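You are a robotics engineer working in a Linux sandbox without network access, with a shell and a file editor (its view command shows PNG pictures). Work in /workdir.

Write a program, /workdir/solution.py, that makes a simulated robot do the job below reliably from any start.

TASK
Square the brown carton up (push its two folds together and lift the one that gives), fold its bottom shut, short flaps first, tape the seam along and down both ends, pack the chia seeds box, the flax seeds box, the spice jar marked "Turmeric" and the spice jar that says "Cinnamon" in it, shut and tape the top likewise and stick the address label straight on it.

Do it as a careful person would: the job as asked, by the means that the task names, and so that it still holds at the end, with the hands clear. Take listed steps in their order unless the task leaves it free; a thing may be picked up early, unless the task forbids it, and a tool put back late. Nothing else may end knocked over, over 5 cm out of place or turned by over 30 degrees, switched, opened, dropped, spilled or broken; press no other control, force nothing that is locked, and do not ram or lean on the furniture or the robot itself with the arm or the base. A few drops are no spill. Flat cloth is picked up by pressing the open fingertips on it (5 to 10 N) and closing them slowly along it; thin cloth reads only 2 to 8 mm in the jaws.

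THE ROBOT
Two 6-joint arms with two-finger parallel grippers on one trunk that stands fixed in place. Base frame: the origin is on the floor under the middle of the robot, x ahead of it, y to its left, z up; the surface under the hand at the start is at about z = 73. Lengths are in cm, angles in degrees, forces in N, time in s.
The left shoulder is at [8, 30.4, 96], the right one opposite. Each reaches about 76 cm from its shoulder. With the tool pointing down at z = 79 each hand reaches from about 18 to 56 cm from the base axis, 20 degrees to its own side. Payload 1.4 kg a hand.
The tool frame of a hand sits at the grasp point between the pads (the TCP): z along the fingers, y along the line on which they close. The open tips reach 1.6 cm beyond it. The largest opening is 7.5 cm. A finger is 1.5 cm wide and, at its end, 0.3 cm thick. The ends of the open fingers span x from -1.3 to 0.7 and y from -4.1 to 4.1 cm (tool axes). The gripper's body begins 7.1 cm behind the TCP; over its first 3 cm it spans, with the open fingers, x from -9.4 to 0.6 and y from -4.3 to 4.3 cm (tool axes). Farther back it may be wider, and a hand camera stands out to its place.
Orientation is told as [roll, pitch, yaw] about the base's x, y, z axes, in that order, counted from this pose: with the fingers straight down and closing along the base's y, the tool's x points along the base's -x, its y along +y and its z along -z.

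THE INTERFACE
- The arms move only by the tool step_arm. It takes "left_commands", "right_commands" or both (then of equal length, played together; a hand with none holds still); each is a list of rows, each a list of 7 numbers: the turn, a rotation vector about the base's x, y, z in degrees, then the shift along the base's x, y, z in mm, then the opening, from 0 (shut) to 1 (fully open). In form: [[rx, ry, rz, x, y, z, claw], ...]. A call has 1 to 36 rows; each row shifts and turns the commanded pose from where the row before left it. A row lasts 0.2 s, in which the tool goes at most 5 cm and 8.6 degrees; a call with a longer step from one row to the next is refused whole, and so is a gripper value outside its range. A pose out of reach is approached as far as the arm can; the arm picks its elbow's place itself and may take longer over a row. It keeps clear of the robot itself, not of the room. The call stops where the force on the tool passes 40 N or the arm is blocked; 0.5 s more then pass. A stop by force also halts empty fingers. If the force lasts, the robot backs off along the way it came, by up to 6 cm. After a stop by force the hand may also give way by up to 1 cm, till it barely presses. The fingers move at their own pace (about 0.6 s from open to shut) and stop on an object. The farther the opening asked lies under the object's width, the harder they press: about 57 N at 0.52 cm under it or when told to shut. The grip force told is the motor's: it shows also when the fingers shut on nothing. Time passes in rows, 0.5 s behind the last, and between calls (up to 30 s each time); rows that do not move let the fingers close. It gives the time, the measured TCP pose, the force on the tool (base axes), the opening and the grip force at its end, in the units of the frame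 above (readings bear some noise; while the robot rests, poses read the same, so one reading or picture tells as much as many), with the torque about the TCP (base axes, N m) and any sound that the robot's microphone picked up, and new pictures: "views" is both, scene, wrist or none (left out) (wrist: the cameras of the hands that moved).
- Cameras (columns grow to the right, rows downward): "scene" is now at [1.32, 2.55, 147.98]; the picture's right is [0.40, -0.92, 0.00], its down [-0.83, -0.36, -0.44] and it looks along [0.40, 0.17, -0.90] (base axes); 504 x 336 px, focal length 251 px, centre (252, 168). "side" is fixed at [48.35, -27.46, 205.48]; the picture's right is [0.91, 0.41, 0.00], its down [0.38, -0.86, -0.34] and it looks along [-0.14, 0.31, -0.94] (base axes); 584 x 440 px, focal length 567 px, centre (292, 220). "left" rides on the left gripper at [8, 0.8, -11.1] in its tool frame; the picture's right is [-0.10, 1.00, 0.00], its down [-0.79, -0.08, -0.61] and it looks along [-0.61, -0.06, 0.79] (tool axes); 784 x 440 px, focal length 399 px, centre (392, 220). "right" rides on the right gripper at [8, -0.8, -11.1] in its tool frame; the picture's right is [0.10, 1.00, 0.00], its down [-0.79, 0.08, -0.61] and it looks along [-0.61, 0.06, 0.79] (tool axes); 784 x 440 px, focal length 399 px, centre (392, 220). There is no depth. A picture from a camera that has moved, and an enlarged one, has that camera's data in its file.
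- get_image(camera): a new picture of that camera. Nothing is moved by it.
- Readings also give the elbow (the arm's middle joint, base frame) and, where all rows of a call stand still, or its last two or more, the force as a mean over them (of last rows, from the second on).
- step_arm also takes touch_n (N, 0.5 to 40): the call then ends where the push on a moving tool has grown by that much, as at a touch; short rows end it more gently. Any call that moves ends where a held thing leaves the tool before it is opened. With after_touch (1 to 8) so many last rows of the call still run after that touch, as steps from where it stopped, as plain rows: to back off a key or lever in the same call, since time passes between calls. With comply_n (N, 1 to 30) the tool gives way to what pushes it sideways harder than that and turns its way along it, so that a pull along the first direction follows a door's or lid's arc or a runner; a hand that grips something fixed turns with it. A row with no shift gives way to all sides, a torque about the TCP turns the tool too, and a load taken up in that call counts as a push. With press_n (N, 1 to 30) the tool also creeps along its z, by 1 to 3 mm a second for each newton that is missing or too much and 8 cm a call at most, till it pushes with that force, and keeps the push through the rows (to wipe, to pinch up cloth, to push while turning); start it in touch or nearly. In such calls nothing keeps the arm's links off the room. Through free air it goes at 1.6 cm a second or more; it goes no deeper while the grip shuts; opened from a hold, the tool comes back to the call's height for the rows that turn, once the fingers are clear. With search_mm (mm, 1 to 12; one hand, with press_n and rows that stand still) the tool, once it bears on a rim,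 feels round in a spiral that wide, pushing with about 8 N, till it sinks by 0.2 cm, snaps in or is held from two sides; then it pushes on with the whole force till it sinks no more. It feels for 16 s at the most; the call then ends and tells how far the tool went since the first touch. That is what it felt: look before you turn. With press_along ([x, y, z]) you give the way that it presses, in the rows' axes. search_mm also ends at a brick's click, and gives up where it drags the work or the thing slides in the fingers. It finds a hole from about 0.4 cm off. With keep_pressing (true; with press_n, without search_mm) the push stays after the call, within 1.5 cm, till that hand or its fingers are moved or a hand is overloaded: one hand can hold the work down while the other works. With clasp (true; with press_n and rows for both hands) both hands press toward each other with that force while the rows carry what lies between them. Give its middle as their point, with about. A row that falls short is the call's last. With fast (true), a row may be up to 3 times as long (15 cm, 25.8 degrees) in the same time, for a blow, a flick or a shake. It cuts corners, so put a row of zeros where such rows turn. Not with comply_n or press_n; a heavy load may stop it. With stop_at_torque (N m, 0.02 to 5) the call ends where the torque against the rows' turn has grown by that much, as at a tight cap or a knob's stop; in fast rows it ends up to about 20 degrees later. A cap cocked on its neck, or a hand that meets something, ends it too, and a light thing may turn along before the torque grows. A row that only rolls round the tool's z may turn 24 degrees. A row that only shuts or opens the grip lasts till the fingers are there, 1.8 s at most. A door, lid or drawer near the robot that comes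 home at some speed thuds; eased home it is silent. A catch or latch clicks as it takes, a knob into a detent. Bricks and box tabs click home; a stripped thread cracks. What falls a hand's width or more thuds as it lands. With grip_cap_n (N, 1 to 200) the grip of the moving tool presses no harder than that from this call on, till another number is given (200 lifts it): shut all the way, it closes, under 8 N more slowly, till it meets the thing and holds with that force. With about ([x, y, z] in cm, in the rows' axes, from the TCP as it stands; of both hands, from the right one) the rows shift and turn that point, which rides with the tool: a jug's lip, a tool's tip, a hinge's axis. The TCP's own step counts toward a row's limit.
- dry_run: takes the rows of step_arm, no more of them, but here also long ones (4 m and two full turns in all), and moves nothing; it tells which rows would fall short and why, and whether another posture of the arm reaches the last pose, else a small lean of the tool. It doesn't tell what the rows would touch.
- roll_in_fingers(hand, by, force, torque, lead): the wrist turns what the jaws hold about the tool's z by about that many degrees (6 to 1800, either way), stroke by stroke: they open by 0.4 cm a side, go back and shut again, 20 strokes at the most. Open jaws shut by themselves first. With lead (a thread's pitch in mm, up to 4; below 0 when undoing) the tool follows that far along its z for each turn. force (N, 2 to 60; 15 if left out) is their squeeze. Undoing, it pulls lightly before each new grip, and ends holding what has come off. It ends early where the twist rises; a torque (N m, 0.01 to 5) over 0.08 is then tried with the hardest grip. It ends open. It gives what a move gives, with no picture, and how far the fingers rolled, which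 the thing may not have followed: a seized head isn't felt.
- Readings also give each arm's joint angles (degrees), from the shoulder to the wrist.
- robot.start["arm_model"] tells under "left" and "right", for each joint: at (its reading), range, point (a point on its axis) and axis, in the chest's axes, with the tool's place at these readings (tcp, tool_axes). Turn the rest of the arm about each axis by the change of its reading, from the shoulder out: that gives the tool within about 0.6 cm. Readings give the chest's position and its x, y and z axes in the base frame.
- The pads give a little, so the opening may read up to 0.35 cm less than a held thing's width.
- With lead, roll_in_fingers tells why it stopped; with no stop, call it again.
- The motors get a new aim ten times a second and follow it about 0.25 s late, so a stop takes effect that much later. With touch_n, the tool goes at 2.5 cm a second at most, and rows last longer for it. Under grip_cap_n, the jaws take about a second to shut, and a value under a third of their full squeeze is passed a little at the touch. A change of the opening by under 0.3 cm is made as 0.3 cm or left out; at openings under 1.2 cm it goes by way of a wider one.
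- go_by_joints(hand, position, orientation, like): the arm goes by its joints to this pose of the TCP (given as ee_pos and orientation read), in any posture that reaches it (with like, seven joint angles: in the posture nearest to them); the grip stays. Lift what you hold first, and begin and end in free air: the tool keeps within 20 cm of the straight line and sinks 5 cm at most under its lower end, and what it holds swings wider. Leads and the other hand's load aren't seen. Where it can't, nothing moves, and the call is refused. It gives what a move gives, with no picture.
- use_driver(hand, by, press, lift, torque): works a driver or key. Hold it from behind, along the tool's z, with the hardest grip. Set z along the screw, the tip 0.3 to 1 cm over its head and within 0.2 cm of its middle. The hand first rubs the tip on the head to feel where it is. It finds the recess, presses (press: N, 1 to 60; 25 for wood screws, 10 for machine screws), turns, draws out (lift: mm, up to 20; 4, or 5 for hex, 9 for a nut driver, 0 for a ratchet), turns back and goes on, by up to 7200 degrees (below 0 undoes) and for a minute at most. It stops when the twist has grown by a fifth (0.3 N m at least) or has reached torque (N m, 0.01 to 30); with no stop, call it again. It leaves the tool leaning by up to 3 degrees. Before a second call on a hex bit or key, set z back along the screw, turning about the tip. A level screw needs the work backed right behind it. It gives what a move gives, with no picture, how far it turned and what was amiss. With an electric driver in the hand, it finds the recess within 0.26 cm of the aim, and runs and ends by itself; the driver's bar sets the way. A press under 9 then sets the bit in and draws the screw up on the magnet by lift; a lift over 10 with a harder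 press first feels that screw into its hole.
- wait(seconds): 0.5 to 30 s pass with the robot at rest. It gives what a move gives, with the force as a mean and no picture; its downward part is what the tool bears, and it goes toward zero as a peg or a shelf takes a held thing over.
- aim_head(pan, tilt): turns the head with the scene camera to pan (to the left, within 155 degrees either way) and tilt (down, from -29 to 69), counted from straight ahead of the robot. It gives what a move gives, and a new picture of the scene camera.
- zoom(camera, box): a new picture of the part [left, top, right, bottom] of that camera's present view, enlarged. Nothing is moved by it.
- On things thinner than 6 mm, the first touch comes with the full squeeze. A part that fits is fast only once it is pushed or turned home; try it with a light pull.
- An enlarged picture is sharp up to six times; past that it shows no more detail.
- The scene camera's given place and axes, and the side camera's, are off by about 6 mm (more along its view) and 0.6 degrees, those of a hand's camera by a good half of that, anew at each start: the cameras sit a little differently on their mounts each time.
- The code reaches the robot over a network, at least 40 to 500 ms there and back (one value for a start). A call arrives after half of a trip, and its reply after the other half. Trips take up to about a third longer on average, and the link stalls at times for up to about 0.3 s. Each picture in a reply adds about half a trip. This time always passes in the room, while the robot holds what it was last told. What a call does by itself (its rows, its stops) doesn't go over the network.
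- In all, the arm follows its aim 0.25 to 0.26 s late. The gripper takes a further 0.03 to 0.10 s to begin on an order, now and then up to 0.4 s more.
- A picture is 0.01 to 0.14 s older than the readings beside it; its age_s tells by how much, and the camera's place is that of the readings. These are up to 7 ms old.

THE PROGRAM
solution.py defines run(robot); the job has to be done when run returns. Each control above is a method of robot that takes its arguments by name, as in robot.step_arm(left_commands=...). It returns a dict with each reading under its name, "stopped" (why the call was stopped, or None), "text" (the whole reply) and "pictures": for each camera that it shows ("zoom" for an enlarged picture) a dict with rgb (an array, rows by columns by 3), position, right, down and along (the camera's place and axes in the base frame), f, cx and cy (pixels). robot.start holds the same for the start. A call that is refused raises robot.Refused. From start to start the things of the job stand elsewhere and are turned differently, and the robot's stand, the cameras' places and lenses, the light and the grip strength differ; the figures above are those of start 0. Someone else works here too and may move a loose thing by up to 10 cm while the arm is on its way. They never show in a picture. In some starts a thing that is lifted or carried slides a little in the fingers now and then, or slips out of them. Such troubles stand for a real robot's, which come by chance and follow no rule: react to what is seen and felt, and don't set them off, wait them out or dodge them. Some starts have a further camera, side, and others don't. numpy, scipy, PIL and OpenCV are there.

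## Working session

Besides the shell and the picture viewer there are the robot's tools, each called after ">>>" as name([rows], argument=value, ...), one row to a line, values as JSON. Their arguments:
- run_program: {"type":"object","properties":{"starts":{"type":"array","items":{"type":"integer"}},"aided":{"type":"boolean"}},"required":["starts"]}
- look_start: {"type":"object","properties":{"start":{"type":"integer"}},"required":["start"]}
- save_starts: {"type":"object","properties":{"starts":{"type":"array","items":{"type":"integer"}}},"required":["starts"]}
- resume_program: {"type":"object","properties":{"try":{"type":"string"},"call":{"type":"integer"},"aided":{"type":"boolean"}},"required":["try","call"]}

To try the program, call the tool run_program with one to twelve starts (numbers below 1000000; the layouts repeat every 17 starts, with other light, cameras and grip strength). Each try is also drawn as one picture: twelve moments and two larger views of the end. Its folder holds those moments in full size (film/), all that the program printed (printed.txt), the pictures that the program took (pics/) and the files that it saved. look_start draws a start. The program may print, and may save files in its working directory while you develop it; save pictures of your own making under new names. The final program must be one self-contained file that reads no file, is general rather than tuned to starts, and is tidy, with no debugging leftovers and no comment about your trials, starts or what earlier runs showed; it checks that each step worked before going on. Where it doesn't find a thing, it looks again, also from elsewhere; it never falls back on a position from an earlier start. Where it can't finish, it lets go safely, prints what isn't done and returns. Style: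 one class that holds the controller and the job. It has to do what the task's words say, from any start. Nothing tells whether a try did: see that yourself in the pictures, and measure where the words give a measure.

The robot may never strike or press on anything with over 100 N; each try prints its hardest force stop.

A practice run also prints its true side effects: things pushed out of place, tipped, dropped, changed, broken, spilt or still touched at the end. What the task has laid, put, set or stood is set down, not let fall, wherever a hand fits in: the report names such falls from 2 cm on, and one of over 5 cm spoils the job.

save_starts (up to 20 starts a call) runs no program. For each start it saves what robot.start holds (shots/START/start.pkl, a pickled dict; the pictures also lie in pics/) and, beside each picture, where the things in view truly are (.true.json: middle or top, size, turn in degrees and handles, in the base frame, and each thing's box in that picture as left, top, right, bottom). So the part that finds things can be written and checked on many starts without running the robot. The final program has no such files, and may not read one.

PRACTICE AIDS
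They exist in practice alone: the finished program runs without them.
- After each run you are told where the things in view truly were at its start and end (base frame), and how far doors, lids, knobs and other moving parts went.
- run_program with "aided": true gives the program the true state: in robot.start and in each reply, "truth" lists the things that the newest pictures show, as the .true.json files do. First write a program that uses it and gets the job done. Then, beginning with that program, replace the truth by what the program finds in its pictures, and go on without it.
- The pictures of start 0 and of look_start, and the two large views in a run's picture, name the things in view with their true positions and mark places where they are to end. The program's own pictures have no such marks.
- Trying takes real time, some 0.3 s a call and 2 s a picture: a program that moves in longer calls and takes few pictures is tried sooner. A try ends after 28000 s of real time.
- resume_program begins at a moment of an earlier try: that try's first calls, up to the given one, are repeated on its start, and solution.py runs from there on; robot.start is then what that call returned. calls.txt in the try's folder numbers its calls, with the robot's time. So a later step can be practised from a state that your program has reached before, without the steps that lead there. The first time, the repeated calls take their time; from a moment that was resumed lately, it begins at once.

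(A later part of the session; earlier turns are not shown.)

View /workdir/runs/083_start81/film.png

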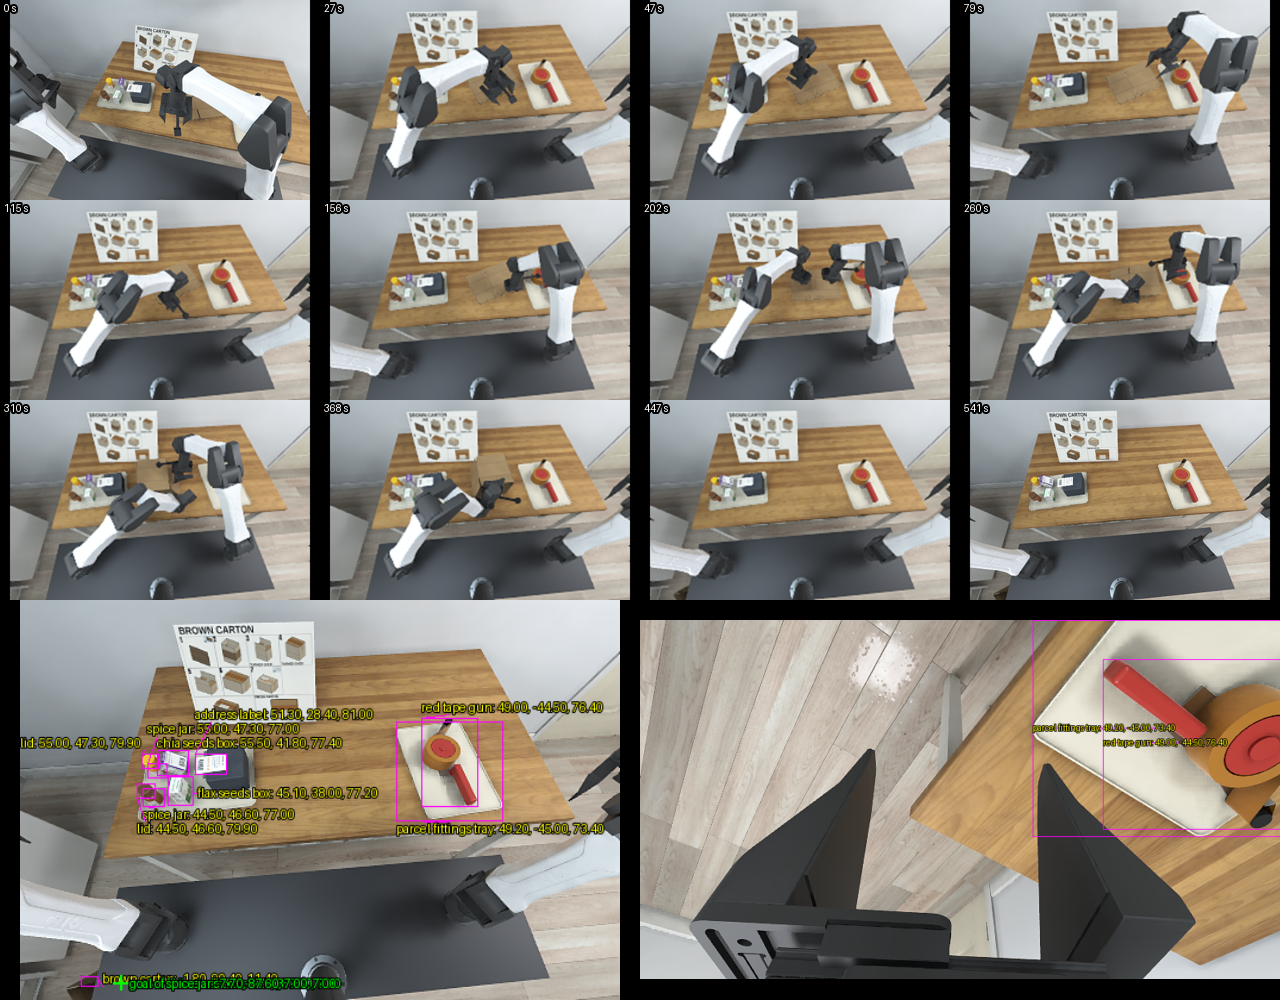

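```bash
cd /workdir && sed -n '114,131p' runs/083_start81/calls.txt | cut -c1-260; cat dev/wrap.py | head -120; ls tools dev
```

```text
114 334.6 s zoom
115 347.9 s get_image
116 349.4 s dry_run
117 350.7 s step_arm
118 356.8 s step_arm
119 362.5 s step_arm
120 362.6 s zoom
121 364.9 s step_arm
122 367.9 s step_arm
123 371.0 s step_arm
124 371.9 s step_arm
125 373.4 s step_arm
126 374.8 s step_arm
127 379.7 s step_arm
128 383.5 s step_arm
129 384.4 s go_by_joints
130 385.5 s step_arm
131 387.0 s step_arm
import pickle, base64, zlib, time, traceback
np.set_printoptions(precision=2, suppress=True, linewidth=170)
def pack(o):
    if isinstance(o, dict):
        return {k: (('png', cv2.imencode('.png', v)[1].tobytes()) if k == 'rgb' else pack(v)) for k, v in o.items()}
    return type(o)(pack(v) for v in o) if isinstance(o, (list, tuple)) else o
def unpack(o):
    if isinstance(o, dict):
        return {k: (cv2.imdecode(np.frombuffer(v[1], np.uint8), 1) if k == 'rgb' else unpack(v)) for k, v in o.items()}
    return type(o)(unpack(v) for v in o) if isinstance(o, (list, tuple)) else o
def keep(name, o): pickle.dump(pack(o), open(name + '.pkl', 'wb'))
def fetch(name): return unpack(pickle.load(open(name, 'rb')))
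class Dev(CartonPacker):
    def __init__(s, robot):
        super().__init__(robot); s.n = 0; s.truth = robot.start.get('truth', []); s.t0 = time.time()
        if STATE:
            d = unpack(pickle.loads(base64.b64decode(STATE))); [d.pop(k, None) for k in ('reading', 'verbose', 'first', 'last')]; s.__dict__.update(d); s.solids.setdefault('unknown', [])
    def call(s, name, **a):
        r = super().call(name, **a); s.n += 1
        if 'truth' in r: s.truth = r['truth']
        if name == 'step_arm' and (r['stopped'] or 'out of reach' in r['text']):
            print(f'[{s.n}] STOP', [l for l in r['text'].splitlines() if not l.startswith(('left_', 'right_', 'clock', 'chest', 'head'))])
            for h in SIDE:
                if h + '_commands' in a:
                    print('  ', h, 'now', r[h + '_joint angles'], 'F', r[h + '_contact_force'])
                    if s.verbose: print(np.c_[np.arange(1, len(s.sent[h]) + 1), inverse(h, s.sent[h])[0], inverse(h, s.sent[h])[1]].round(0))
        return r
    verbose = False
    def send(s, targets, options):
        s.sent = targets; return super().send(targets, options)
    def state(s):
        d = {k: v for k, v in s.__dict__.items() if k not in ('robot', 'truth', 't0', 'last_rate', 'sent') and not callable(v)}
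        d['reading'] = {k: v for k, v in s.reading.items() if k not in ('pictures', 'truth')}
        if d['head']: d['head'] = dict(d['head'], rgb=0 * d['head']['rgb'])
        return d
    def mark(s, tag):
        keep(f'st_{s.n:04d}_{tag}', s.state()); print(f"[{s.n}] {tag} t={s.reading['clock']:.0f} real={time.time()-s.t0:.0f} cpu={time.process_time():.0f}")
    def true(s, name): return [t for t in s.truth if t['name'] == name]
    def tell(s, tag='', look=True):
        if look: s.call('get_image', camera='scene')
        print(f'[{s.n}]', tag, ' '.join((t['name'][13:].replace('bottom','B').replace('top','T').replace(' flap','').replace(' wall','W').replace(' ','')+'=%.0f'%t['now'] if 'now' in t else f"C={t['centre']} yaw {t['yaw']} tilt {t['tilt']}") for t in sorted(s.truth,key=lambda t:t['name']) if t['name'].startswith('brown') and 'inside' not in t['name'] and ('now' not in t or abs(t['now'])>1.5) and not t['name'].endswith(('back wall','left wall'))))
    def note(s, *a):
        if a[0] in ('m', 'SEARCH'): return s.mine(*a)
        if a[0] not in ('steer', 'probe', 'touch') or s.verbose: print('  ', *[('%.2f' % x if isinstance(x, float) else x) for x in a])
    def mine(s, tag='', q=0, c=None):
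        c = c or s.carton; f = c['frame']
        print(f"  {tag} q={q:.2f} at {f[:3,3].round(1)} yaw {yaw_of(f):.1f} skew {c['skew']:.0f} up {c['upper'].round()}", end=' '); s.tell()
    def permitted(s, ways):
        r = super().permitted(ways)
        if not r: print('x', end='')
        return r
    def best(s, what, rating, cost=0, ways_of=None):
        try: k = super().best(what, rating, cost, ways_of)
        except Trouble:
            if len(rating) == len(s.last_rate[-1]): s.why(2)
            raise
        if (s.verbose or rating[k] < -.05) and len(rating) == len(s.last_rate[-1]): print('  ' + what, f'ok {(rating>0).sum()}/{len(rating)}', end=''); s.why(pick=[k])
        return k
    first, last = 0, 99
    def steps(s):
        def wrapped(i, name, step):
            def go():
                try: step()
                except Trouble as e:
                    print(f'[{s.n}] in', [f.name for f in traceback.extract_tb(e.__traceback__)[1:] if f.name != '<lambda>']); raise
                s.mark('%02d' % i + ''.join(w[:4] for w in name.split() if w not in ('the', 'carton')))
            return name, go
        return [wrapped(i, *st) for i, st in enumerate(super().steps()) if s.first <= i <= s.last]
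    def snap(s, scale=3):
        s.photo(s.carton['frame'][None, :3, 3], scale)
    def rate(s, hand, candidates, obstacles, **options):
        r = super().rate(hand, candidates, obstacles, **options); s.last_rate = hand, candidates, obstacles, options, r; return r
    def why(s, count=3, pick=None):
        hand, C, obstacles, options, r = s.last_rate
        for k in (np.argsort(-r)[:count] if pick is None else pick):
            a, m = s.solve(hand, C[k]); room = s.clearance(hand, a, obstacles, **options); i = room.argmin(); t = 2 * options.get('tips', 0)
            c, rad = s.balls(hand, a, options.get('opening')); d = np.array([(box_distance(c, o) - rad)[i, t:-2] for o in obstacles]); j, ball = np.unravel_index(d.argmin(), d.shape)
            f = obstacles[j][0]; f = f[i] if f.ndim == 3 else f
            print(f'  why {hand} #{k} {r[k]:.2f}: margin {m.min():.0f}@{m.argmin()} q={a[m.argmin()].round()} jump {abs(np.diff(a,axis=0)).max(initial=0):.0f} room {room.min():.1f}@{i} (solid {d.min():.1f} ball {ball+t}/{len(rad)} at {c[i,ball+t].round()} box {f[:3,3].round()} {obstacles[j][1].round(1)}) z={C[k][i][:3,2]} x={C[k][i][:3,0]}')
def peek(b, hand, target, direction, dist=20, **o):
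    """dev: points the hand camera at target from a direction"""
    n = 3000; R = np.random.default_rng(1)
    d = unit(unit(direction) + R.normal(0, .15, (n, 3))); eye = target + d * dist
    cam = tool(-d, R.normal(size=(n, 3)), eye - TIP * d)
    F = cam @ turn(Y, 25) @ shift((-8, 0, 11.1))
    r = b.rate(hand, F[:, None], b.obstacles())
    k = np.argmax(np.minimum(r, .8) + d @ unit(direction) * 5 - abs(b.solve(hand, F)[0] - b.aimed_angles(hand)).max(1) / 900)
    return b.travel(hand, F[k], hold=2, views='wrist')['pictures'][hand]
def full(b, tag):
    b.call('get_image', camera='scene')
    print(tag, ' '.join(t['name'][13:].replace('bottom','B').replace('top','T').replace(' flap','').replace(' wall','W').replace(' ','')+'=%.1f'%t['now'] if 'now' in t else f"C={t['centre']} yaw {t['yaw']}" for t in sorted(b.truth,key=lambda t:t['name']) if t['name'].startswith('brown') and 'inside' not in t['name']))
dev:
all.py
all2.py
allm.py
cap.py
m1.py
mockmore.py
probe.py
t1.py
t2.py
t3.py
t4.py
t5.py
t6.py
t7.py
wrap.py

tools:
c3.py
cal1.py
cal2.py
cal3.py
data.py
ed.py
foldmap.py
g1.py
gs.py
kin0.py
mock.py
mock2.py
mock3.py
mont.py
ortho.py
probe.py
restore.py
set.py
t1.py
tab.py
```

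```bash
cd /workdir && cat build; cat dev/all.py; cat dev/t7.py; cat src/b_models.py | sed -n 1,140p
```

```text
#!/usr/bin/env python3
"""build [dev/x.py [state.pkl]]: concatenates src/ (+ dev wrapper, test file, embedded state) into solution.py"""
import sys,glob,py_compile,base64,os
os.chdir('/workdir')
s=''.join(open(f).read() for f in sorted(glob.glob('src/[a-y]_*.py')))
if len(sys.argv)>1:
    st=base64.b64encode(open(sys.argv[2],'rb').read()).decode() if len(sys.argv)>2 else None
    s+='\n\nSTATE='+repr(st)+'\n'+open('dev/wrap.py').read()+'\n'+open(sys.argv[1]).read()
else: s=''.join(l for l in s.splitlines(True) if not l.lstrip().startswith('self.note('))+open('src/z_run.py').read()
open('solution.py','w').write(s); py_compile.compile('solution.py',doraise=True)
def run(robot):
    import sys
    out = sys.stdout; sys.stdout = open('log.txt', 'w', buffering=1)
    b = Dev(robot)
    try: b.do_job(); b.park(); keep('end', b.look(carton_top(b.carton)[None, :3, 3], 5))
    except Exception: traceback.print_exc(file=sys.stdout)
    sys.stdout = out; L = open('log.txt').read().splitlines()
    print(*[l[:90] for l in dict.fromkeys(l for l in L if 'TROUBLE' in l)][:4], L[-1][:90], sep='\n')
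def run(robot):
    b = Dev(robot); b.verbose = True
    p = unpack(pickle.loads(base64.b64decode(PLAN))); h = p['hand']; V = []
    def see(tag):
        V.append(b.call('get_image', camera=h)['pictures'][h]); V.append(b.call('get_image', camera=OTHER[h])['pictures'][OTHER[h]])
        print(tag, [(t['centre'], t['yaw'], t.get('tilt')) for t in b.true('address label')], b.heard)
    b.see = see; print(p['place'][:3, 3], yaw_of(p['place']))
    b.lay_label(p); b.park(); V.append(b.look(p['place'][None, :3, 3], 6)); b.mark('laid')
    b.press_label(OTHER[h], p['place']); b.park(); V.append(b.look(p['place'][None, :3, 3], 6)); b.tell()
    print([(t['centre'], t['yaw'], t.get('tilt')) for t in b.true('address label')])
    keep('v', V)
PLAN= 'gASVfQYAAAAAAAB9lCiMBnJhdGluZ5RHP+ZmZmZmZmaMBGhhbmSUjARsZWZ0lIwEZ3JpcJSMFm51bXB5Ll9jb3JlLm11bHRpYXJyYXmUjAxfcmVjb25zdHJ1Y3SUk5SMBW51bXB5lIwHbmRhcnJheZSTlEsAhZRDAWKUh5RSlChLAUsESwSGlGgIjAVkdHlwZZSTlIwCZjiUiYiHlFKUKEsDjAE8lE5OTkr/////Sv////9LAHSUYolDgJAGk8F9kNA/AAAAAAAAAIAVv0hH3ejuv+b7BBjMExJAFb9IR93o7r8AAAAAAAAAAJAGk8F9kNC/0AtvXOLQzT8AAAAAAAAAAAAAAAAAAPA/AAAAAAAAAIAAAAAAAAAAAAAAAAAAAAAAAAAAAAAAAAAAAAAAAAAAAAAAAAAAAPA/lHSUYowEdGFrZZRoB2gKSwCFlGgMh5RSlChLAUsGSwRLBIeUaBSJQgADAABnbTWL7dfOv6eQjDhwksU//XdxedOV7j/G6zhtKSVDQHI6XB+dDu8/E04vN3RspT8vmqqU+F/OP6k1S/N6eiJAN/tz9jIoRDwXHIGMi4PvP4lzC34aOsa/juvriwBKVEAAAAAAAAAAAAAAAAAAAAAAAAAAAAAAAAAAAAAAAADwP2dtNYvt186/p5CMOHCSxT/9d3F505XuP5nNM1aeHURAcjpcH50O7z8TTi83dGylPy+aqpT4X84/FOGkXzpxI0A3+3P2MihEPBccgYyLg+8/iXMLfho6xr+O6+uLAEpUQAAAAAAAAAAAAAAAAAAAAAAAAAAAAAAAAAAAAAAAAPA/Z201i+3Xzr+nkIw4cJLFP/13cXnTle4/ba8uPxMWRUByOlwfnQ7vPxNOLzd0bKU/L5qqlPhfzj9/jP7L+WckQDf7c/YyKEQ8FxyBjIuD7z+Jcwt+GjrGv47r64sASlRAAAAAAAAAAAAAAAAAAAAAAAAAAAAAAAAAAAAAAAAA8D8ByVItoR7Ovx0YRrpHp9c/VrdHgdvD7D/hPUGgazNFQNabMGvCDe8/D6cEA3eGoz9Kb/MmWILOP+GVrqDPZSRAg82tfi6Nqz/7/UlikbXtP6lfyiY/h9e/TRF0SZ/BVEAAAAAAAAAAAAAAAAAAAAAAAAAAAAAAAAAAAAAAAADwP01MrAJ2vcu/cErTNs404j8COD+gwWLpP4MAHzaEikVAA+PybfMK7z+xVm0lkaShP8mlFCEpws4/Fvtx3WJfJEB3L8embwC8P9KgPHv6Suo/pXgeA5Dm4b9ZoveoqDxVQAAAAAAAAAAAAAAAAAAAAAAAAAAAAAAAAAAAAAAAAPA/TUysAna9y79wStM2zjTiPwI4P6DBYuk/gwAfNoSKRUAD4/Jt8wrvP7FWbSWRpKE/yaUUISnCzj8W+3HdYl8kQHcvx6ZvALw/0qA8e/pK6j+leB4DkObhv1mi96ioPFZAAAAAAAAAAAAAAAAAAAAAAAAAAAAAAAAAAAAAAAAA8D+UdJRijAVwbGFjZZRoB2gKSwCFlGgMh5RSlChLAUsESwSGlGgRjAJmOJSJiIeUUpQoSwNoFU5OTkr/////Sv////9LAHSUYolDgKnLfYBzBuW/AQD7l5of6L90L4E4EAauvGgLTrNCGEdAAAD7l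5of6D+oy32Acwblv46meawj6qC87nB5fN8/L8CgojWkGIuRvPnRdebsLLO8/P//////7z/lAVzOM9NUQAAAAAAAAAAAAAAAAAAAAAAAAAAAAAAAAAAAAAAAAPA/lHSUYowEbGFpZJRoB2gKSwCFlGgMh5RSlChLAUsCSwRLBIeUaBSJQgABAADuaf2C2cHjvwAA+5eaH+i/5gU1fKDDzD9HEiGHFS9HQIifj10rq+Y/p8t9gHMG5b8kFCmiXIDQvxCk58SeqC/A8AuKdKjj1T/40XXm7CyzvBctUkL2Ee4/G29oRLT1VUAAAAAAAAAAAAAAAAAAAAAAAAAAAAAAAAAAAAAAAADwP+5p/YLZweO/AAD7l5of6L/mBTV8oMPMP0cSIYcVL0dAiJ+PXSur5j+ny32AcwblvyQUKaJcgNC/EKTnxJ6oL8DwC4p0qOPVP/jRdebsLLO8Fy1SQvYR7j8bb2hEtDVVQAAAAAAAAAAAAAAAAAAAAAAAAAAAAAAAAAAAAAAAAPA/lHSUYowEY29zdJRoBYwGc2NhbGFylJOUaBRDCPgZFn2nb9g/lIaUUpR1Lg=='
# ---------------------------------------------------------------- the carton

# Inner measures of the carton; its frame has x along the long walls and z along the tube.
LENGTH, WIDTH, HEIGHT, BOARD, FLAP, FLUTE = 18., 13., 9.6, .35, 6.5, .772
NEAR, RIGHT, FAR, LEFT = range(4)


def wall_frames(carton):
    """A frame in the middle of each wall's inner face, with x along the wall and y pointing inwards."""
    lean = WIDTH * np.array([cos(carton['skew']), sin(carton['skew']), 0])
    first, second = np.array([(-LENGTH / 2, -WIDTH / 2, 0), (LENGTH / 2, -WIDTH / 2, 0)])
    middles = (first + second) / 2, second + lean / 2, (first + second) / 2 + lean, first + lean / 2
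    headings = 0, carton['skew'], 180, carton['skew'] + 180
    return [carton['frame'] @ shift(middle) @ turn(Z, heading) for middle, heading in zip(middles, headings)]


def flap_frame(carton, wall, angle, end=1):
    """A frame in the middle of a flap's crease, with z along the flap and y off its inner face."""
    crease = HEIGHT / 2 - BOARD * (wall % 2)
    return wall_frames(carton)[wall] @ turn(Y, 90 - 90 * end) @ shift(crease * Z) @ turn(X, -np.asarray(angle))


def carton_panels(carton):
    panels = {}
    for wall, frame in enumerate(wall_frames(carton)):
        half, crease = (WIDTH if wall % 2 else LENGTH) / 2, HEIGHT / 2 - BOARD * (wall % 2)
        panels['wall', wall] = box(frame, (-half, -BOARD, -crease), (half, 0, crease))
        for name, end in (('upper', 1), ('lower', -1)):
            panels[name, wall] = box(flap_frame(carton, wall, carton[name][wall], end),
                                     (.2 - half, -BOARD, 0), (half - .2, 0, FLAP))
    return panels


def carton_middle(carton):
    """The middle of the tube in the carton's frame."""
    return WIDTH / 2 * np.array([cos(carton['skew']), sin(carton['skew']) - 1, 0])


def carton_top(carton):
    """A frame in the middle of the shut upper flaps' outer face, with x along their seam."""
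    return carton['frame'] @ shift(carton_middle(carton) + (HEIGHT / 2 + BOARD) * Z)


def carton_solids(carton):
    return list(carton_panels(carton).values())


def moved(carton, offset=(0, 0, 0), yaw=0):
    """The carton's state after a shift and a turn about its middle."""
    return dict(carton, frame=shift(offset) @ turn(Z, yaw, apply(carton['frame'], carton_middle(carton))) @ carton['frame'])


def lying(carton):
    return abs(carton['frame'][2, 2]) < .5


def uppermost(carton):
    """The long wall of a lying carton that faces up."""
    return FAR if carton['frame'][2, 1] > 0 else NEAR


def resting(carton, frame, x, y):
    """A pose of the carton, moved so that it rests on the table with its middle over x, y."""
    points = np.concatenate([corners(solid) for solid in carton_solids(dict(carton, frame=frame))])
    return shift((x - frame[0, 3], y - frame[1, 3], TABLE - points[:, 2].min())) @ frame


def tipped(carton, x, y):
    """The state after a quarter turn away from the robot. A lying carton's upper flaps are those that point at the robot."""
    frame = resting(carton, turn(carton['frame'][:3, 0], -90) @ carton['frame'], x, y)
    if lying(carton):
        return dict(carton, frame=frame)
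    opposite = [FAR, RIGHT, NEAR, LEFT]
    return {'frame': frame @ turn(X, 180), 'skew': 90, 'upper': carton['lower'][opposite], 'lower': carton['upper'][opposite]}


def variants(carton):
    """The states that a carton may be in if its creases have not kept or taken their bends."""
    rigid = carton['lower'].min() > 80
    if lying(carton):
        return [dict(carton, skew=skew) for skew in ([90] if rigid else [2, 20, 38, 55, 72, 88, 110])]
    if carton.get('taped'):
        return [carton]
    uppers = carton['upper'], (0, 0, 0, 0), (0, 60, 0, 60), (0, 88, 42, 88), (42, 88, 42, 88), (90, 90, 90, 90)
    return [dict(carton, skew=skew, upper=np.array(upper, float))
            for skew in ([90] if rigid else [45, 65, 88, 112]) for upper in uppers if abs(skew - 90) < 10 or max(upper) < 70]


def moving_panels(cartons):
    """The panels of a carton that passes through several states, each with one pose for each state."""
    states = [carton_panels(carton) for carton in cartons]
    return {name: (np.array([state[name][0] for state in states]), half) for name, (_, half) in states[0].items()}


def lying_carton(x, y, yaw, skew):
    """The carton on its front wall, whose middle is at x, y."""
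    frame = standing(x, y, yaw, TABLE + BOARD + WIDTH / 2) @ turn(X, 90)
    return {'frame': frame, 'skew': skew, 'upper': np.zeros(4), 'lower': np.zeros(4)}


def outline(solids):
    """Boxes as a model to fit: their edges and themselves."""
    solids = list(solids)
    return np.concatenate([box_edges(solid) for solid in solids]), solids


def drum(frame, radius, low, high):
    """A cylinder round a frame's z as a model to fit."""
    edges = np.concatenate([ring_edges(frame, z * Z, radius) for z in (low, high)])
    half = .97 * radius * np.array([cos(22.5), sin(22.5)])
    return edges, [box(frame @ turn(Z, angle), (*-half, low), (*half, high)) for angle in (0, 45, 90, 135)]


def joined(*models):
    return np.concatenate([edges for edges, _ in models]), [solid for _, solids in models for solid in solids]



# ---------------------------------------------------------------- the other things

TRAY_SIZE, TRAY_FLOOR = (24., 35.), TABLE + .5
PACKET_SIZE, JAR_RADIUS, GOODS_HEIGHT = (5.6, 3.6), 2.15, 7.4
LABEL_SIZE, FEEDER_HEIGHT = (9., 5.8), 7.5
# The tape gun lies on its side, with x towards its nose; it tapes with its -y ahead.
GUN_LEVEL, GUN_WEIGHT, TAPING_LEAN = TRAY_FLOOR + 2.9, 4.5, 20
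ROLL, ROLLER, ROLLER_RADIUS = np.array([3.7, .7, 0]), np.array([14.2, -5.22, 0]), 1.05
ROLLER_END = LENGTH / 2 + BOARD + ROLLER_RADIUS  # from the carton's middle to the roller on an end wall


def slab(frame, size, height):
    return box(frame, (-size[0] / 2, -size[1] / 2, 0), (size[0] / 2, size[1] / 2, height))


def tray_model(values):
    return outline([slab(standing(*values), TRAY_SIZE, .9)])


def packet_model(values, floor=TRAY_FLOOR):
    return outline([slab(standing(*values, floor), np.subtract(PACKET_SIZE, .2), GOODS_HEIGHT - .1)])
```

```bash
cd /workdir && cat src/a_geometry.py | sed -n 1,272p | grep -v "^$" | cut -c1-170 | head -150
```

```text
"""Squares up a flat carton, tapes its bottom, packs it, tapes its top and labels it.
Lengths are in cm, angles in degrees and forces in N. Poses are 4 x 4 matrices in the base frame.
"""
import contextlib
import itertools
import math
import re
import cv2
import numpy as np
from scipy.optimize import least_squares
from scipy.spatial.transform import Rotation
X, Y, Z = np.eye(3)
SIDE = {'left': 1, 'right': -1}
OTHER = {'left': 'right', 'right': 'left'}
TABLE = 73.0
# ---------------------------------------------------------------- the arms
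LOWER = np.array([-148., -88, 2, -88, 2, -118])
UPPER = np.array([173., 118, 175, 88, 178, 118])
STIFFNESS = np.array([80., 80, 80, 10, 10, 10]) * 100 * math.pi / 180  # N cm per degree
DOWN = np.diag([-1., 1, -1])
FULL_OPENING = 7.5
TIP = 1.6  # from the TCP to the fingers' ends
# Balls that fill a finger (x, z, radius; the tip first) and the rest of a hand (x, y, z, radius).
FINGER_BALLS = np.array([
    (-.55, 1.45, .15), (.45, 1.45, .15), (-1.6, .3, .3), (.3, .3, .35), (-2.6, -.9, .45), (.1, -.9, .5),
    (-3.7, -2.1, .6), (-.2, -2.3, .8), (-4.9, -3.4, .8), (-.7, -4.2, 1.3), (-6.6, -5.1, 1.), (-.8, -5.8, 1.4),
    (-8.4, -6.2, 1.1), (-3.4, -4.8, 1.4), (-5.3, -5.7, 1.4)])
HAND_BALLS = np.array(
    [(x, y, -7.4, 1.3) for x in (-8.1, -5.6, -3.2, -.7) for y in (-3, 0, 3)]
    + [(-4.4, 0, -11, 3.), (-4.4, 0, -14, 3.), (-8, 0, -10, 1.6)]
    + [(x, 0, -12.3, .6) for x in (0, 2, 4, 6)] + [(8.6, 0, -12, 1.9)])
# The radii of the balls along an arm from wrist to shoulder, and how much more room the controller keeps between arms.
LINK_RADII = np.array([3.6, 4, 4.2, 4.2, 4.2, 4.2, 4.4, 4.8, 5.5, 4.6, 4.6, 4.8, 6.5])
LINK_MARGINS = np.array([0, 1, 1.2, 1.2, 1, 1.5, 2.8, 2.4, 2, .5, 0, 0, 0])
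class Trouble(Exception):
    """A step did not work out."""
def unit(v):
    v = np.asarray(v, float)
    return v / np.linalg.norm(v, axis=-1, keepdims=True)
def sin(angle):
    return np.sin(np.radians(angle))
def cos(angle):
    return np.cos(np.radians(angle))
def wrap(angle, period=360):
    return (angle + period / 2) % period - period / 2
def pose(rotation=np.eye(3), position=(0, 0, 0)):
    rotation, position = np.asarray(rotation, float), np.asarray(position, float)
    result = np.zeros(np.broadcast_shapes(rotation.shape[:-2], position.shape[:-1]) + (4, 4))
    result[..., :3, :3], result[..., :3, 3], result[..., 3, 3] = rotation, position, 1
    return result
def shift(offset):
    return pose(position=offset)
def spin(vector):
    """The rotation matrices of rotation vectors."""
    vector = np.asarray(vector, float)
    return Rotation.from_rotvec(vector.reshape(-1, 3), degrees=True).as_matrix().reshape(vector.shape + (3,))
def turn(axis, angle, about=(0, 0, 0)):
    rotation = spin(np.multiply.outer(angle, axis))
    return pose(rotation, about - rotation @ np.asarray(about, float))
def standing(x, y, yaw, z=TABLE):
    return shift(np.stack(np.broadcast_arrays(x, y, z), -1)) @ turn(Z, yaw)
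def yaw_of(frame):
    return np.degrees(np.arctan2(frame[..., 1, 0], frame[..., 0, 0]))
def apply(frame, points):
    """Points (n, 3) or one point, taken from a frame (or many) to its parent."""
    points = np.asarray(points, float)
    if points.ndim == 1:
        return frame[..., :3, :3] @ points + frame[..., :3, 3]
    return points @ np.swapaxes(frame[..., :3, :3], -1, -2) + frame[..., None, :3, 3]
def between(first, second):
    """The rotation vectors that turn the first poses into the second."""
    change = second[..., :3, :3] @ np.swapaxes(first[..., :3, :3], -1, -2)
    return Rotation.from_matrix(change.reshape(-1, 3, 3)).as_rotvec(degrees=True).reshape(change.shape[:-1])
def tool(along, camera_side, tip):
    """The pose of a hand whose fingers point along a direction and end at a point."""
    z = unit(along)
    y = unit(np.cross(z, camera_side))
    return pose(np.stack(np.broadcast_arrays(np.cross(y, z), y, z), -1), tip - TIP * z)
def pushing(frame, force, at=TIP * Z, torque=0):
    """A waypoint at which a hand exerts a force at a point of its own."""
    return frame, np.r_[force, np.cross(frame[:3, :3] @ at, force) + torque]
def with_wrench(waypoint):
    return waypoint if isinstance(waypoint, tuple) else (waypoint, np.zeros(6))
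def steps_between(frames):
    """The turns and shifts, as the controller's rows have them, that lead from each pose to the next."""
    return np.hstack([between(frames[:-1], frames[1:]), 10 * np.diff(frames[:, :3, 3], axis=0)])
def grid(*ranges):
    """All combinations of the values, as one array for each range."""
    return [values.ravel() for values in np.meshgrid(*ranges, indexing='ij')]
def forward(hand, angles):
    """The tool's pose, and a point on each joint's axis and the axis itself."""
    side = SIDE[hand]
    q1, q2, q3, q4, q5, q6 = np.moveaxis(np.asarray(angles, float), -1, 0)[..., None]
    out = cos(q1) * X - side * sin(q1) * Y
    across = np.cross(Z, out)
    def pitched(angle):
        return cos(angle) * out + sin(angle) * Z
    base = np.array([6, 30 * side, 96]) + 0 * out
    shoulder = base + 2 * out
    elbow = shoulder + 26.4 * pitched(90 - q2)
    wrist = elbow + 24.5 * pitched(90 - q2 - q3) + 6 * pitched(180 - q2 - q3)
    link, up = pitched(90 - q2 - q3 - q4), pitched(180 - q2 - q3 - q4)
    swivel = wrist + 7.4 * link
    z = sin(q5) * link - side * cos(q5) * across
    x = -cos(q6) * up + side * sin(q6) * np.cross(z, up)
    frame = pose(np.stack([x, np.cross(z, x), z], -1), swivel + 16.63 * z + 4.4 * x)
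    points = np.stack([base, shoulder, elbow, wrist, swivel, swivel], -2)
    axes = np.stack([-side * Z + 0 * out, across, across, across, side * up, -side * z], -2)
    return frame, points, axes
def inverse(hand, frame):
    """Joint angles for tool poses, and by how many cm the arm could still stretch."""
    side = SIDE[hand]
    x, z = frame[..., :3, 0], frame[..., :3, 2]
    swivel = frame[..., :3, 3] - 16.63 * z - 4.4 * x - (6, 30 * side, 96)
    out = unit(swivel * (1, 1, 0))
    across = np.cross(Z, out)
    sideways = (z * across).sum(-1)
    link = unit(z - across * sideways[..., None] + 1e-9 * out)
    wrist = swivel - 7.4 * link
    radius, height = (wrist * out).sum(-1) - 2, wrist[..., 2]
    span, forearm = np.hypot(radius, height), math.hypot(24.5, 6)
    upper = np.arctan2(height, radius) + np.arccos(np.clip((26.4**2 + span**2 - forearm**2) / (52.8 * span), -1, 1))
    lower = np.arctan2(height - 26.4 * np.sin(upper), radius - 26.4 * np.cos(upper)) - math.atan2(6, 24.5)
    under = np.cross(across, link)
    angles = np.degrees(np.stack([
        -side * np.arctan2(out[..., 1], out[..., 0]), math.pi / 2 - upper, upper - lower,
        lower - np.arctan2(link[..., 2], (link * out).sum(-1)),
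        math.pi / 2 + side * np.arcsin(np.clip(sideways, -1, 1)),
        -side * np.arctan2((x * np.cross(z, under)).sum(-1), (x * under).sum(-1))], -1))
    angles[..., 3] = wrap(angles[..., 3])
    return angles, 26.4 + forearm - span
def joint_torques(hand, angles, wrench):
    """The joints' torques (N cm) for a force and a torque about the TCP."""
    frame, points, axes = forward(hand, angles)
    lever = frame[..., None, :3, 3] - points
    return (axes * (np.cross(lever, wrench[..., None, :3]) + wrench[..., None, 3:])).sum(-1)
def own_weight(hand, angles):
    """The torques (N m) of the arm's weight on its joints."""
    frame, points, axes = forward(hand, angles)
    centres = np.stack([points[..., 1:3, :].mean(-2), points[..., 2:4, :].mean(-2), points[..., 3:5, :].mean(-2),
                        apply(frame, (-3.5, 0, -10))], -2)
    borne = np.array([[0, 0, 0, 0], [1, 1, 1, 1], [0, 1, 1, 1], [0, 0, 1, 1], [0, 0, 0, 1], [0, 0, 0, 1]])
    lever = (borne * (.144, .096, .07, .085))[..., None] * (centres[..., None, :, :] - points[..., None, :])
    return (axes * np.cross(lever.sum(-2), -Z)).sum(-1)
def hand_balls(opening, load=np.zeros((0, 4))):
    """Centres, in the tool's frame, and radii of balls that fill a hand and its load, the fingertips first."""
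    balls = np.vstack([[(x, side * r, z, r) for x, z, r in FINGER_BALLS for side in (1, -1)], HAND_BALLS, load])
    sides = np.r_[[.5, -.5] * len(FINGER_BALLS), np.zeros(len(HAND_BALLS) + len(load))]
    return balls[:, :3] + np.multiply.outer(opening, np.outer(sides, Y)), balls[:, 3]
def arm_balls(hand, angles, opening, load):
```

```bash
cd /workdir && cat > dev/t1.py <<'E'
def run(robot):
    b = Dev(robot); b.verbose = True
    b.carton = lying_carton(52.3, -9.5, -86.5, 78)
    V = []
    old = b.follow
    def follow(ways, *a, **k):
        r = old(ways, *a, **k)
        if b.hand_pose('left')[1, 3] < 20:
            V.append(b.photo(b.carton['frame'][None, :3, 3], 3)); V.append(b.call('get_image', camera='left')['pictures']['left'])
            print('tip', b.fingertip('left'), 'aim', apply(b.aim['left'][0], TIP * Z), 'z', b.hand_pose('left')[:3, 2], 'w', b.width('left'), end=' '); b.tell()
        return r
    b.follow = follow
    b.park = lambda *a: (keep('v', V), 1 / 0)
    try: b.align_carton()
    except ZeroDivisionError: pass
E
./build dev/t1.py runs/083_start81/st_0065_00looktablover.pkl; cat py; cat tools/restore.py | head -40
```

```text
#!/bin/bash
# runs a script with S importable
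PYTHONPATH=/workdir:$PYTHONPATH exec python3 "$@"
import sys; sys.argv=['x']
exec(open('tools/mock3.py').read().split("if __name__")[0])
def restore(run,call):
    b=Mock(0); d=fetch(glob.glob(f'/workdir/runs/{run}/st_{call:04d}*')[0]); d.pop('reading'); d.pop('head'); b.__dict__.update(d)
    b.robot.P={h:(b.told[h][:3,3],b.told[h][:3,:3]) for h in SIDE}; b.reading=b.robot.rep(); return b
if __name__=='__main__':
  for run,call in (('082_start65',224),('082_start56',242),('082_start56',524),('082_start57',261),('082_start60',344),('082_start60',611)):
    b=restore(run,call)
    place, lean, heading, roll = grid([-6, -2, 2, 6], [30, 45, 58], [-90, -65, -40, -15, 10], [0, 45, -45, 90, -90, 180])
    old=b.best
    def best(what,rating,cost=0,ways_of=None):
        if what=='steady the carton':
            merit=np.where(rating>.2,rating-cost,-9)
            print(run,call,b.carton['frame'][:3,3].round(1),round(yaw_of(b.carton['frame'])),(rating>.2).sum(),[(int(place[k]),int(lean[k]),int(heading[k]),int(roll[k]),round(float(rating[k]),2)) for k in np.argsort(-merit)[:6]])
        return old(what,rating,cost,None)
    b.best=best
    b.fetch_gun(); b.tape_seam()
```

>>> resume_program(try="083_start81", call=115, aided=true)

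```text
start 81: the program ran to its end; ended at 380 s after 32 calls; force stops 0; side effects: kit carton back bottom is still touched; picture: runs/084_start81/film.png
truly, at the start (base frame, cm): brown carton middle [51.3, -6.9, 73.2], turned -70.0 degrees; chia seeds box middle [55.8, 38.9, 77.2], turned -172.0 degrees; brown carton inside top [47.3, -8.3, 79.8], turned -70.0 degrees; flax seeds box middle [45.1, 38.1, 77.2], turned 179.0 degrees; spice jar middle [55.0, 47.3, 77.0], turned -166.0 degrees; spice jar middle [44.5, 46.6, 77.0], turned 176.0 degrees; address label middle [51.3, 28.4, 81.0], turned -176.0 degrees; brown carton left bottom flap middle [43.1, -7.1, 73.8], turned to 0.0 degrees (shut 90.0, open 0.0); lid middle [44.5, 46.6, 79.9], turned 176.0 degrees; brown carton front bottom flap middle [43.6, -9.6, 73.2], turned to 0.0 degrees (shut 90.0, open 0.0); brown carton left wall middle [50.4, -4.5, 73.8], turned to 2.0 degrees (shut 90.0, open 0.0); lid middle [55.0, 47.3, 79.9], turned -166.0 degrees; brown carton left top flap middle [57.7, -1.9, 73.8], turned to 0.0 degrees (shut 90.0, open 0.0); brown carton back bottom flap middle [48.0, -21.8, 74.0], turned to 0.0 degrees (shut 90.0, open 0.0); label feeder middle [51.6, 24.6, 77.2], turned -176.0 degrees; brown carton front top flap middle [58.9, -4.1, 73.2], turned to 0.0 degrees (shut 90.0, open 0.0)
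truly, at the end (base frame, cm): brown carton middle [44.8, -13.1, 73.9], turned -96.0 degrees; chia seeds box middle [55.8, 38.9, 77.2], turned -172.0 degrees; brown carton inside top [41.1, -12.7, 80.8], turned -96.0 degrees; flax seeds box middle [45.1, 38.1, 77.2], turned 179.0 degrees; spice jar middle [55.0, 47.3, 77.0], turned -166.0 degrees; spice jar middle [44.5, 46.6, 77.0], turned 176.0 degrees; address label middle [51.3, 28.4, 81.0], turned -176.0 degrees; brown carton back bottom flap middle [37.1, -17.4, 86.9], turned to -1.6 degrees (shut 90.0, open 0.0); brown carton right bottom flap middle [36.4, -24.0, 80.5], turned to 0.0 degrees (shut 90.0, open 0.0); brown carton back wall middle [45.2, -18.3, 86.2], turned to 113.1 degrees (shut 90.0, open 0.0); brown carton right wall middle [44.1, -24.8, 80.0], turned to 66.9 degrees (shut 90.0, open 0.0); brown carton front bottom flap middle [36.7, -12.3, 74.5], turned to 0.2 degrees (shut 90.0, open 0.0); brown carton left bottom flap middle [38.2, -5.8, 80.7], turned to 0.4 degrees (shut 90.0, open 0.0); brown carton back top flap middle [53.3, -19.1, 85.6], turned to 0.0 degrees (shut 90.0, open 0.0); brown carton left wall middle [45.9, -6.6, 80.1], turned to 66.9 degrees (shut 90.0, open 0.0); brown carton right top flap middle [51.7, -25.6, 79.4], turned to -0.0 degrees (shut 90.0, open 0.0)
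truly, parts that move: brown carton left bottom flap turns from 90 (shut) to 0 (open) degrees: 0 at the start, 0 to 0.5 on the way, 0.4 at the end; brown carton front bottom flap turns from 90 (shut) to 0 (open) degrees: 0 at the start, 0 to 0.2 on the way, 0.2 at the end; brown carton left wall turns from 90 (shut) to 0 (open) degrees: 2 at the start, 2 to 124.7 on the way, 66.9 at the end; brown carton left top flap turns from 90 (shut) to 0 (open) degrees: 0 at the start, 0 to 0 on the way, 0 at the end; brown carton back bottom flap turns from 90 (shut) to 0 (open) degrees: 0 at the start, -10.8 to 0 on the way, -1.6 at the end; brown carton front top flap turns from 90 (shut) to 0 (open) degrees: 0 at the start, 0 to 0 on the way, 0 at the end; brown carton back wall turns from 90 (shut) to 0 (open) degrees: 178 at the start, 55.3 to 178 on the way, 113.1 at the end; brown carton back top flap turns from 90 (shut) to 0 (open) degrees: 0 at the start, 0 to 0 on the way, 0 at the end
tip [ 39.65 -15.07  87.63] aim [ 39.73 -14.99  87.21] z [ 0.92 -0.32 -0.24] w 3.4 [72]  C=[52.8, -9.0, 73.2] yaw -87.0 tilt 0 rightW=77
   confirm carton 0.38 694
   overlap 0.974924
tip [ 44.74 -16.68  86.32] aim [ 44.76 -16.79  85.89] z [ 0.92 -0.32 -0.24] w 3.4 [77]  C=[52.8, -9.0, 73.2] yaw -87.0 tilt 0 rightW=77
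tip [ 45.1  -16.93  87.63] aim [ 45.06 -16.77  87.02] z [ 0.92 -0.33 -0.23] w 0.31 [81]  C=[52.2, -8.5, 73.5] yaw -87.0 tilt 3 backB=-11 rightW=73
tip [ 41.4  -23.8   88.01] aim [ 41.05 -24.05  87.32] z [ 0.88 -0.41 -0.23] w 0.31 [85]  C=[48.6, -13.7, 74.4] yaw -92.0 tilt 8 backB=-6 rightW=63
tip [ 41.61 -23.76  87.98] aim [ 41.05 -24.05  87.02] z [ 0.88 -0.41 -0.23] w 0.31 [89]  C=[48.6, -13.7, 74.3] yaw -92.0 tilt 8 backB=-6 rightW=63
tip [ 41.35 -23.9   87.71] aim [ 41.05 -24.05  87.02] z [ 0.88 -0.42 -0.23] w 2.0 [93]  C=[48.6, -13.9, 74.0] yaw -91.0 tilt 6 backB=-2 rightW=64
tip [ 36.28 -21.45  87.71] aim [ 36.26 -21.7   88.33] z [ 0.87 -0.42 -0.26] w 2.0 [97]  C=[44.8, -13.1, 73.9] yaw -96.0 tilt 4 backB=-2 rightW=67
```

```bash
cd /workdir && cat tools/ed.py; cat > /tmp/e.py <<'E'
from tools.ed import sub
s=open('src/g_open.py').read()
a=s.index("    def drag_carton"); b=s.index("    def fold_tip")
s=s[:a]+'''    def drag_carton(self, places):
        """Slides the carton's middle through places (x, y, yaw) under a fingertip of each hand.

        An open tube would shear under them, so there they press on its lowest flap.
        """
        carton, around = self.carton, self.obstacles(['carton', 'table'])
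        places = np.concatenate([places[:1], places, places[-1:]])
        motions = standing(*places.T) @ np.linalg.inv(standing(*places[0]))
        middle = standing(*places[0, :2], (places[0, 2] - places[-1, 2]) / 2, 0)
        top = max(corners(solid)[:, 2].max() for solid in carton_solids(carton)[::3])
        if carton['skew'] <= 50:
            spots, force, leave = apply(middle, [(0, y, TABLE + 2 * BOARD) for y in (9.5, -9.5)]), 5, (top + 3.3 - TABLE) * Z
        elif carton['lower'].min() > 80:
            spots, force, leave = apply(middle, [(0, y, top) for y in (5.3, -5.3)]), 4, 4 * Z
        else:
            spots = apply(carton['frame'], [(x, -WIDTH / 2, HEIGHT / 2 + FLAP - 1.3) for x in (-5, 5)])
            force, leave = 7, 3 * (Z - X)
            panels = moving_panels([dict(carton, frame=motion @ carton['frame']) for motion in motions])
            around += [panel for (_, wall), panel in panels.items() if wall != NEAR]
        roll, lean, slant = grid(np.arange(0, 360, 45), [0, 15, 30], [0, .25, .5, .7, .9])
        ways, other = {}, ()
        for (hand, side), spot in zip(SIDE.items(), spots):
            tips = apply(motions, spot)
            tips[[0, -1]] += leave
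            grips = tool(np.column_stack([slant, -side * sin(lean), -cos(lean)]), X, np.zeros(3)) @ turn(Z, roll)
            ways[hand] = self.choose('drag the carton', hand, shift(tips) @ grips[:, None], around,
                                     abs(lean - 18) / 20 + slant, opening=0, other=other)
            other = self.along(hand, ways[hand], 0)
        for hand, way in ways.items():
            self.travel(hand, way[0], 0, hold=0)
        self.confirm_carton()
        pushes = {}
        for hand, way in ways.items():
            heading = np.gradient(way[1:-1, :3, 3], axis=0)
            heading /= np.linalg.norm(heading, axis=1, keepdims=True) + .1
            pushes[hand] = [way[1], pushing(way[1], -force * Z),
                            *(pushing(frame, force * (.3 * ahead - Z)) for frame, ahead in zip(way[2:-1], heading[1:])),
                            pushing(way[-2], -force * Z), way[-2], way[-1]]
        self.follow(pushes, step=1.3)
        change = places[-1] - places[0]
        self.carton = moved(carton, change * (1, 1, 0), change[2])

'''+s[b:]
s=s.replace('''            if soft and self.carton['skew'] > 50:
                self.lead_carton((goal - here)[:2], (goal - here)[2])
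            else:
                self.drag_carton(way[:max(2, np.cumprod(abs(way[:, 2] - here[2]) < 70).sum())])
''','''            self.drag_carton(way[:max(2, np.cumprod(abs(way[:, 2] - here[2]) < 70).sum())])
''')
open('src/g_open.py','w').write(s)
E
PYTHONPATH=. python3 /tmp/e.py; cat tools/mock3.py; cat dev/mockmore.py; cat dev/allm.py
```

```text
def sub(path, old, new, count=1):
    path='/workdir/src/'+path if not path.startswith(('/','dev','src','tools')) else path
    s=open(path).read()
    assert s.count(old)>=1, ('missing', path, old[:60])
    assert count!=1 or s.count(old)==1, ('ambiguous', path, old[:60])
    open(path,'w').write(s.replace(old,new))
"""runs a dev function against a robot that only follows its commands; vision is replaced by the stored overview"""
import sys; sys.path.insert(0,'/workdir')
from S import *
class M:
    def __init__(s,start):
        s.st=pickle.load(open(f'/workdir/shots/{start}/start.pkl','rb')); s.t=0
        s.P={h:(np.array(s.st[h+'_ee_pos']),Rotation.from_euler('xyz',s.st[h+'_orientation'],degrees=True).as_matrix()@DOWN) for h in SIDE}; s.w={'left':7.49,'right':7.49}; s.start=s.rep()
    def rep(s):
        p=s.st['pictures']; r={'stopped':None,'text':'','truth':[],'clock':s.t,'pictures':dict(p,zoom=p['scene'])}
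        for h,(p,R) in s.P.items(): r.update({h+'_ee_pos':p,h+'_orientation':Rotation.from_matrix(R@DOWN).as_euler('xyz',degrees=True),h+'_contact_force':[0,0,0],h+'_ft_torque':[0,0,0],h+'_gripper_width':s.w[h]})
        return r
    def step_arm(s,**k):
        for h in s.P:
            rows=k.get(h+'_commands',[]); assert len(rows)<=36
            for r in rows:
                assert np.linalg.norm(r[:3])<8.6 and np.linalg.norm(r[3:6])<50
                p,R=s.P[h]; s.P[h]=(p+np.array(r[3:6])/10,Rotation.from_rotvec(r[:3],degrees=True).as_matrix()@R); s.w[h]=7.49*r[6]
        s.t+=.8+.2*max(len(k.get(h+'_commands',[])) for h in SIDE); return s.rep()
    def __getattr__(s,n): return lambda **k:s.rep()
class Mock(Dev):
    def __init__(s,start):
        super().__init__(M(start)); s.s=start
        f=f'/tmp/mock{start}.pkl'
        if not os.path.exists(f):
            o=latest(start,'overview'); s.head=o; s.park(); s.take_tone_of_wood(o); s.find_furniture(o); super().find_flat_carton(o); super().find_gun(o)
            for n in THINGS: super().find_thing(n,o)
            del s.solids['unknown']; d={k:v for k,v in s.__dict__.items() if k in('solids','things','carton','wood','table_edge')}; d['head']=dict(o,rgb=o['rgb'][:9,:9],fields={}); pickle.dump(d,open(f,'wb'))
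        else: s.park()
        s.__dict__.update(pickle.load(open(f,'rb')))
    def survey(s): pass
    def mark(s,tag): pass
    def mine(s,*a): pass
    def tell(s,*a,**k): pass
    def note(s,*a):
        if s.verbose: super().note(*a)
    def overview(s): return {}
    def take_flap(s,hand,way,gap): s.travel(hand,way[0],gap); s.move(hand,way[1]); s.grip(hand,.3)
    def snap(s,*a): pass
    def look(s,*a,**k): return {}
    def find_flat_carton(s,p): pass
    def find_gun(s,p): pass
    def find_thing(s,*a): pass
    def check_carton(s,*a,**k): s.park()
    def feel_for_strip(s,e,o): s.move('left',e); return e
if os.path.exists('/workdir/dev/mockmore.py'): exec(open('/workdir/dev/mockmore.py').read())
if __name__=='__main__':
    src=open(sys.argv[1]).read().replace('Dev(robot)','robot').replace('b.verbose = True','b.verbose = VERB'); VERB=len(sys.argv)==3; exec(src)
    for st in map(int,sys.argv[2:]):
        b=Mock(st); t=time.time()
        try: run(b); print(st,'mock ok t=%.0f cpu=%.0f'%(b.robot.t,time.time()-t))
        except Trouble as e: print(st,'TROUBLE',e,[f.name for f in traceback.extract_tb(sys.exc_info()[2])[2:]])
def stand(s, x=39.5, y=-16, yaw=-90, upper=(0,0,0,0), lower=(0,0,0,0)):
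    s.carton = dict(frame=standing(x, y, yaw, 84.3 if lower[0] < 45 else TABLE + HEIGHT/2 + BOARD), skew=90, upper=np.array(upper, float), lower=np.array(lower, float))
Mock.stand = stand
Mock.pin_strip = lambda s, e, o: (s.move('left', e), e)[1]
Mock.check_thing = lambda s, n, h: np.zeros(3)
Mock.measure_gun = lambda s: 1
def _grip(s, hand, opening, hold=3, **o):
    r = CartonPacker.grip(s, hand, opening, hold, **o)
    if opening == 0 and 'grip_cap_n' in o: s.reading[hand + '_gripper_width'] = {10: 3.5, 20: 3.85, 200: 2.1}.get(o['grip_cap_n'], .3)
    return r
Mock.grip = _grip
Mock.steer = lambda s, hand, frames, **o: (s.move(hand, *frames), np.eye(4))[1]
M.Refused = type('Refused', (Exception,), {})
Mock.measure_label = lambda s, h: 1
Mock.find_stuck_label = lambda s, e: e
Mock.is_taped = lambda s: s.carton['upper'][[NEAR, FAR]].min() > 78
flute_angle = lambda *a: None
import S; S.flute_angle = flute_angle
Mock.take_tone_of_wood = lambda s, p: Dev.take_tone_of_wood(s, p) if p else None
def _sq(s): s.solids['unknown'] = []; Dev.square_up(s)
Mock.square_up = _sq
def _ins(s, step):
    step()
Mock.insist = _ins
Mock.confirm = Mock.confirm_carton = lambda s, *a: None
_rt = CartonPacker.roll_tape
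Mock.roller_place = lambda s: apply(np.linalg.inv(carton_top(s.carton)) @ s.aim['right'][0] @ s.load['right']['frame'], ROLLER)
Mock.check_packed = lambda s, n, h: (s.park(h), n == 'chia seeds box' and not hasattr(s, 'once') and (setattr(s, 'once', 1), s.packed.__setitem__(n, shift(-.9 * Y) @ s.packed[n])))
_call = Mock.call
def _c(s, name, **a):
    r = _call(s, name, **a); s.heard += 'rip'; return r
Mock.call = _c
def run(robot):
    b = Dev(robot); b.do_job()
```

```bash
cd /workdir && cat > /tmp/m.py <<'E'
exec(open('tools/restore.py').read().split("if __name__=='__main__':\n  for")[0])
from multiprocessing import Pool
def f(a):
    x,y,yaw,skew=a
    out=''
    for what in 'drag','overbend','stand':
        b=restore('083_start81',65); b.why=lambda *a,**k:None
        b.carton=lying_carton(x,y,yaw,skew if what!='stand' else 88)
        try:
            if what=='drag':
                here=np.r_[apply(b.carton['frame'],carton_middle(b.carton))[:2],yaw]
                b.drag_carton(np.linspace(here,(49,-18,-93),13))
            elif what=='overbend': b.overbend()
            else: b.stand_up(*b.free_place(*FOLDING_PLACE))
            out+=what[0].upper()
        except Trouble as e: out+='.'
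    return out
for y in (-9,-20):
  A=[(x,y,yaw,72) for x in (42,45,48,51,53,55,58) for yaw in (-125,-110,-100,-90,-80,-72,-60)]
  with Pool(8) as p: R=p.map(f,A)
  print('y',y,' yaw -125,-110,-100,-90,-80,-72,-60')
  for i in range(7): print(A[7*i][0],*R[7*i:7*i+7])
E
nproc; time ./py /tmp/m.py
```

```text
2
  push the fold ok 0/5  hold the carton down ok 0/15y -9  yaw -125,-110,-100,-90,-80,-72,-60
42 ..S ..S ..S ... ... ... ...
45 ..S ..S .OS .OS .OS .OS ..S
48 ..S ..S .OS .OS .OS .OS ..S
51 ..S ..S .OS .OS .OS .OS ..S
53 ..S ..S .OS .OS ..S ..S ..S
55 ..S ..S .OS .OS ..S ..S ..S
58 ..S ..S .OS ..S ..S ..S ..S
  drag the carton ok 0/120y -20  yaw -125,-110,-100,-90,-80,-72,-60
42 ..S .OS ..S ... ... ... ...
45 ..S .OS .OS .OS .OS ..S ...
48 ..S .OS .OS .OS .OS ..S ..S
51 ..S .OS .OS .OS .OS ..S ..S
53 ..S .OS .OS .OS .OS ..S ..S
55 ..S .OS .OS .OS ..S ..S ..S
58 ..S .OS ..S ..S ..S ..S ..S
real	1m8.942s
user	2m4.407s
sys	0m8.146s
```

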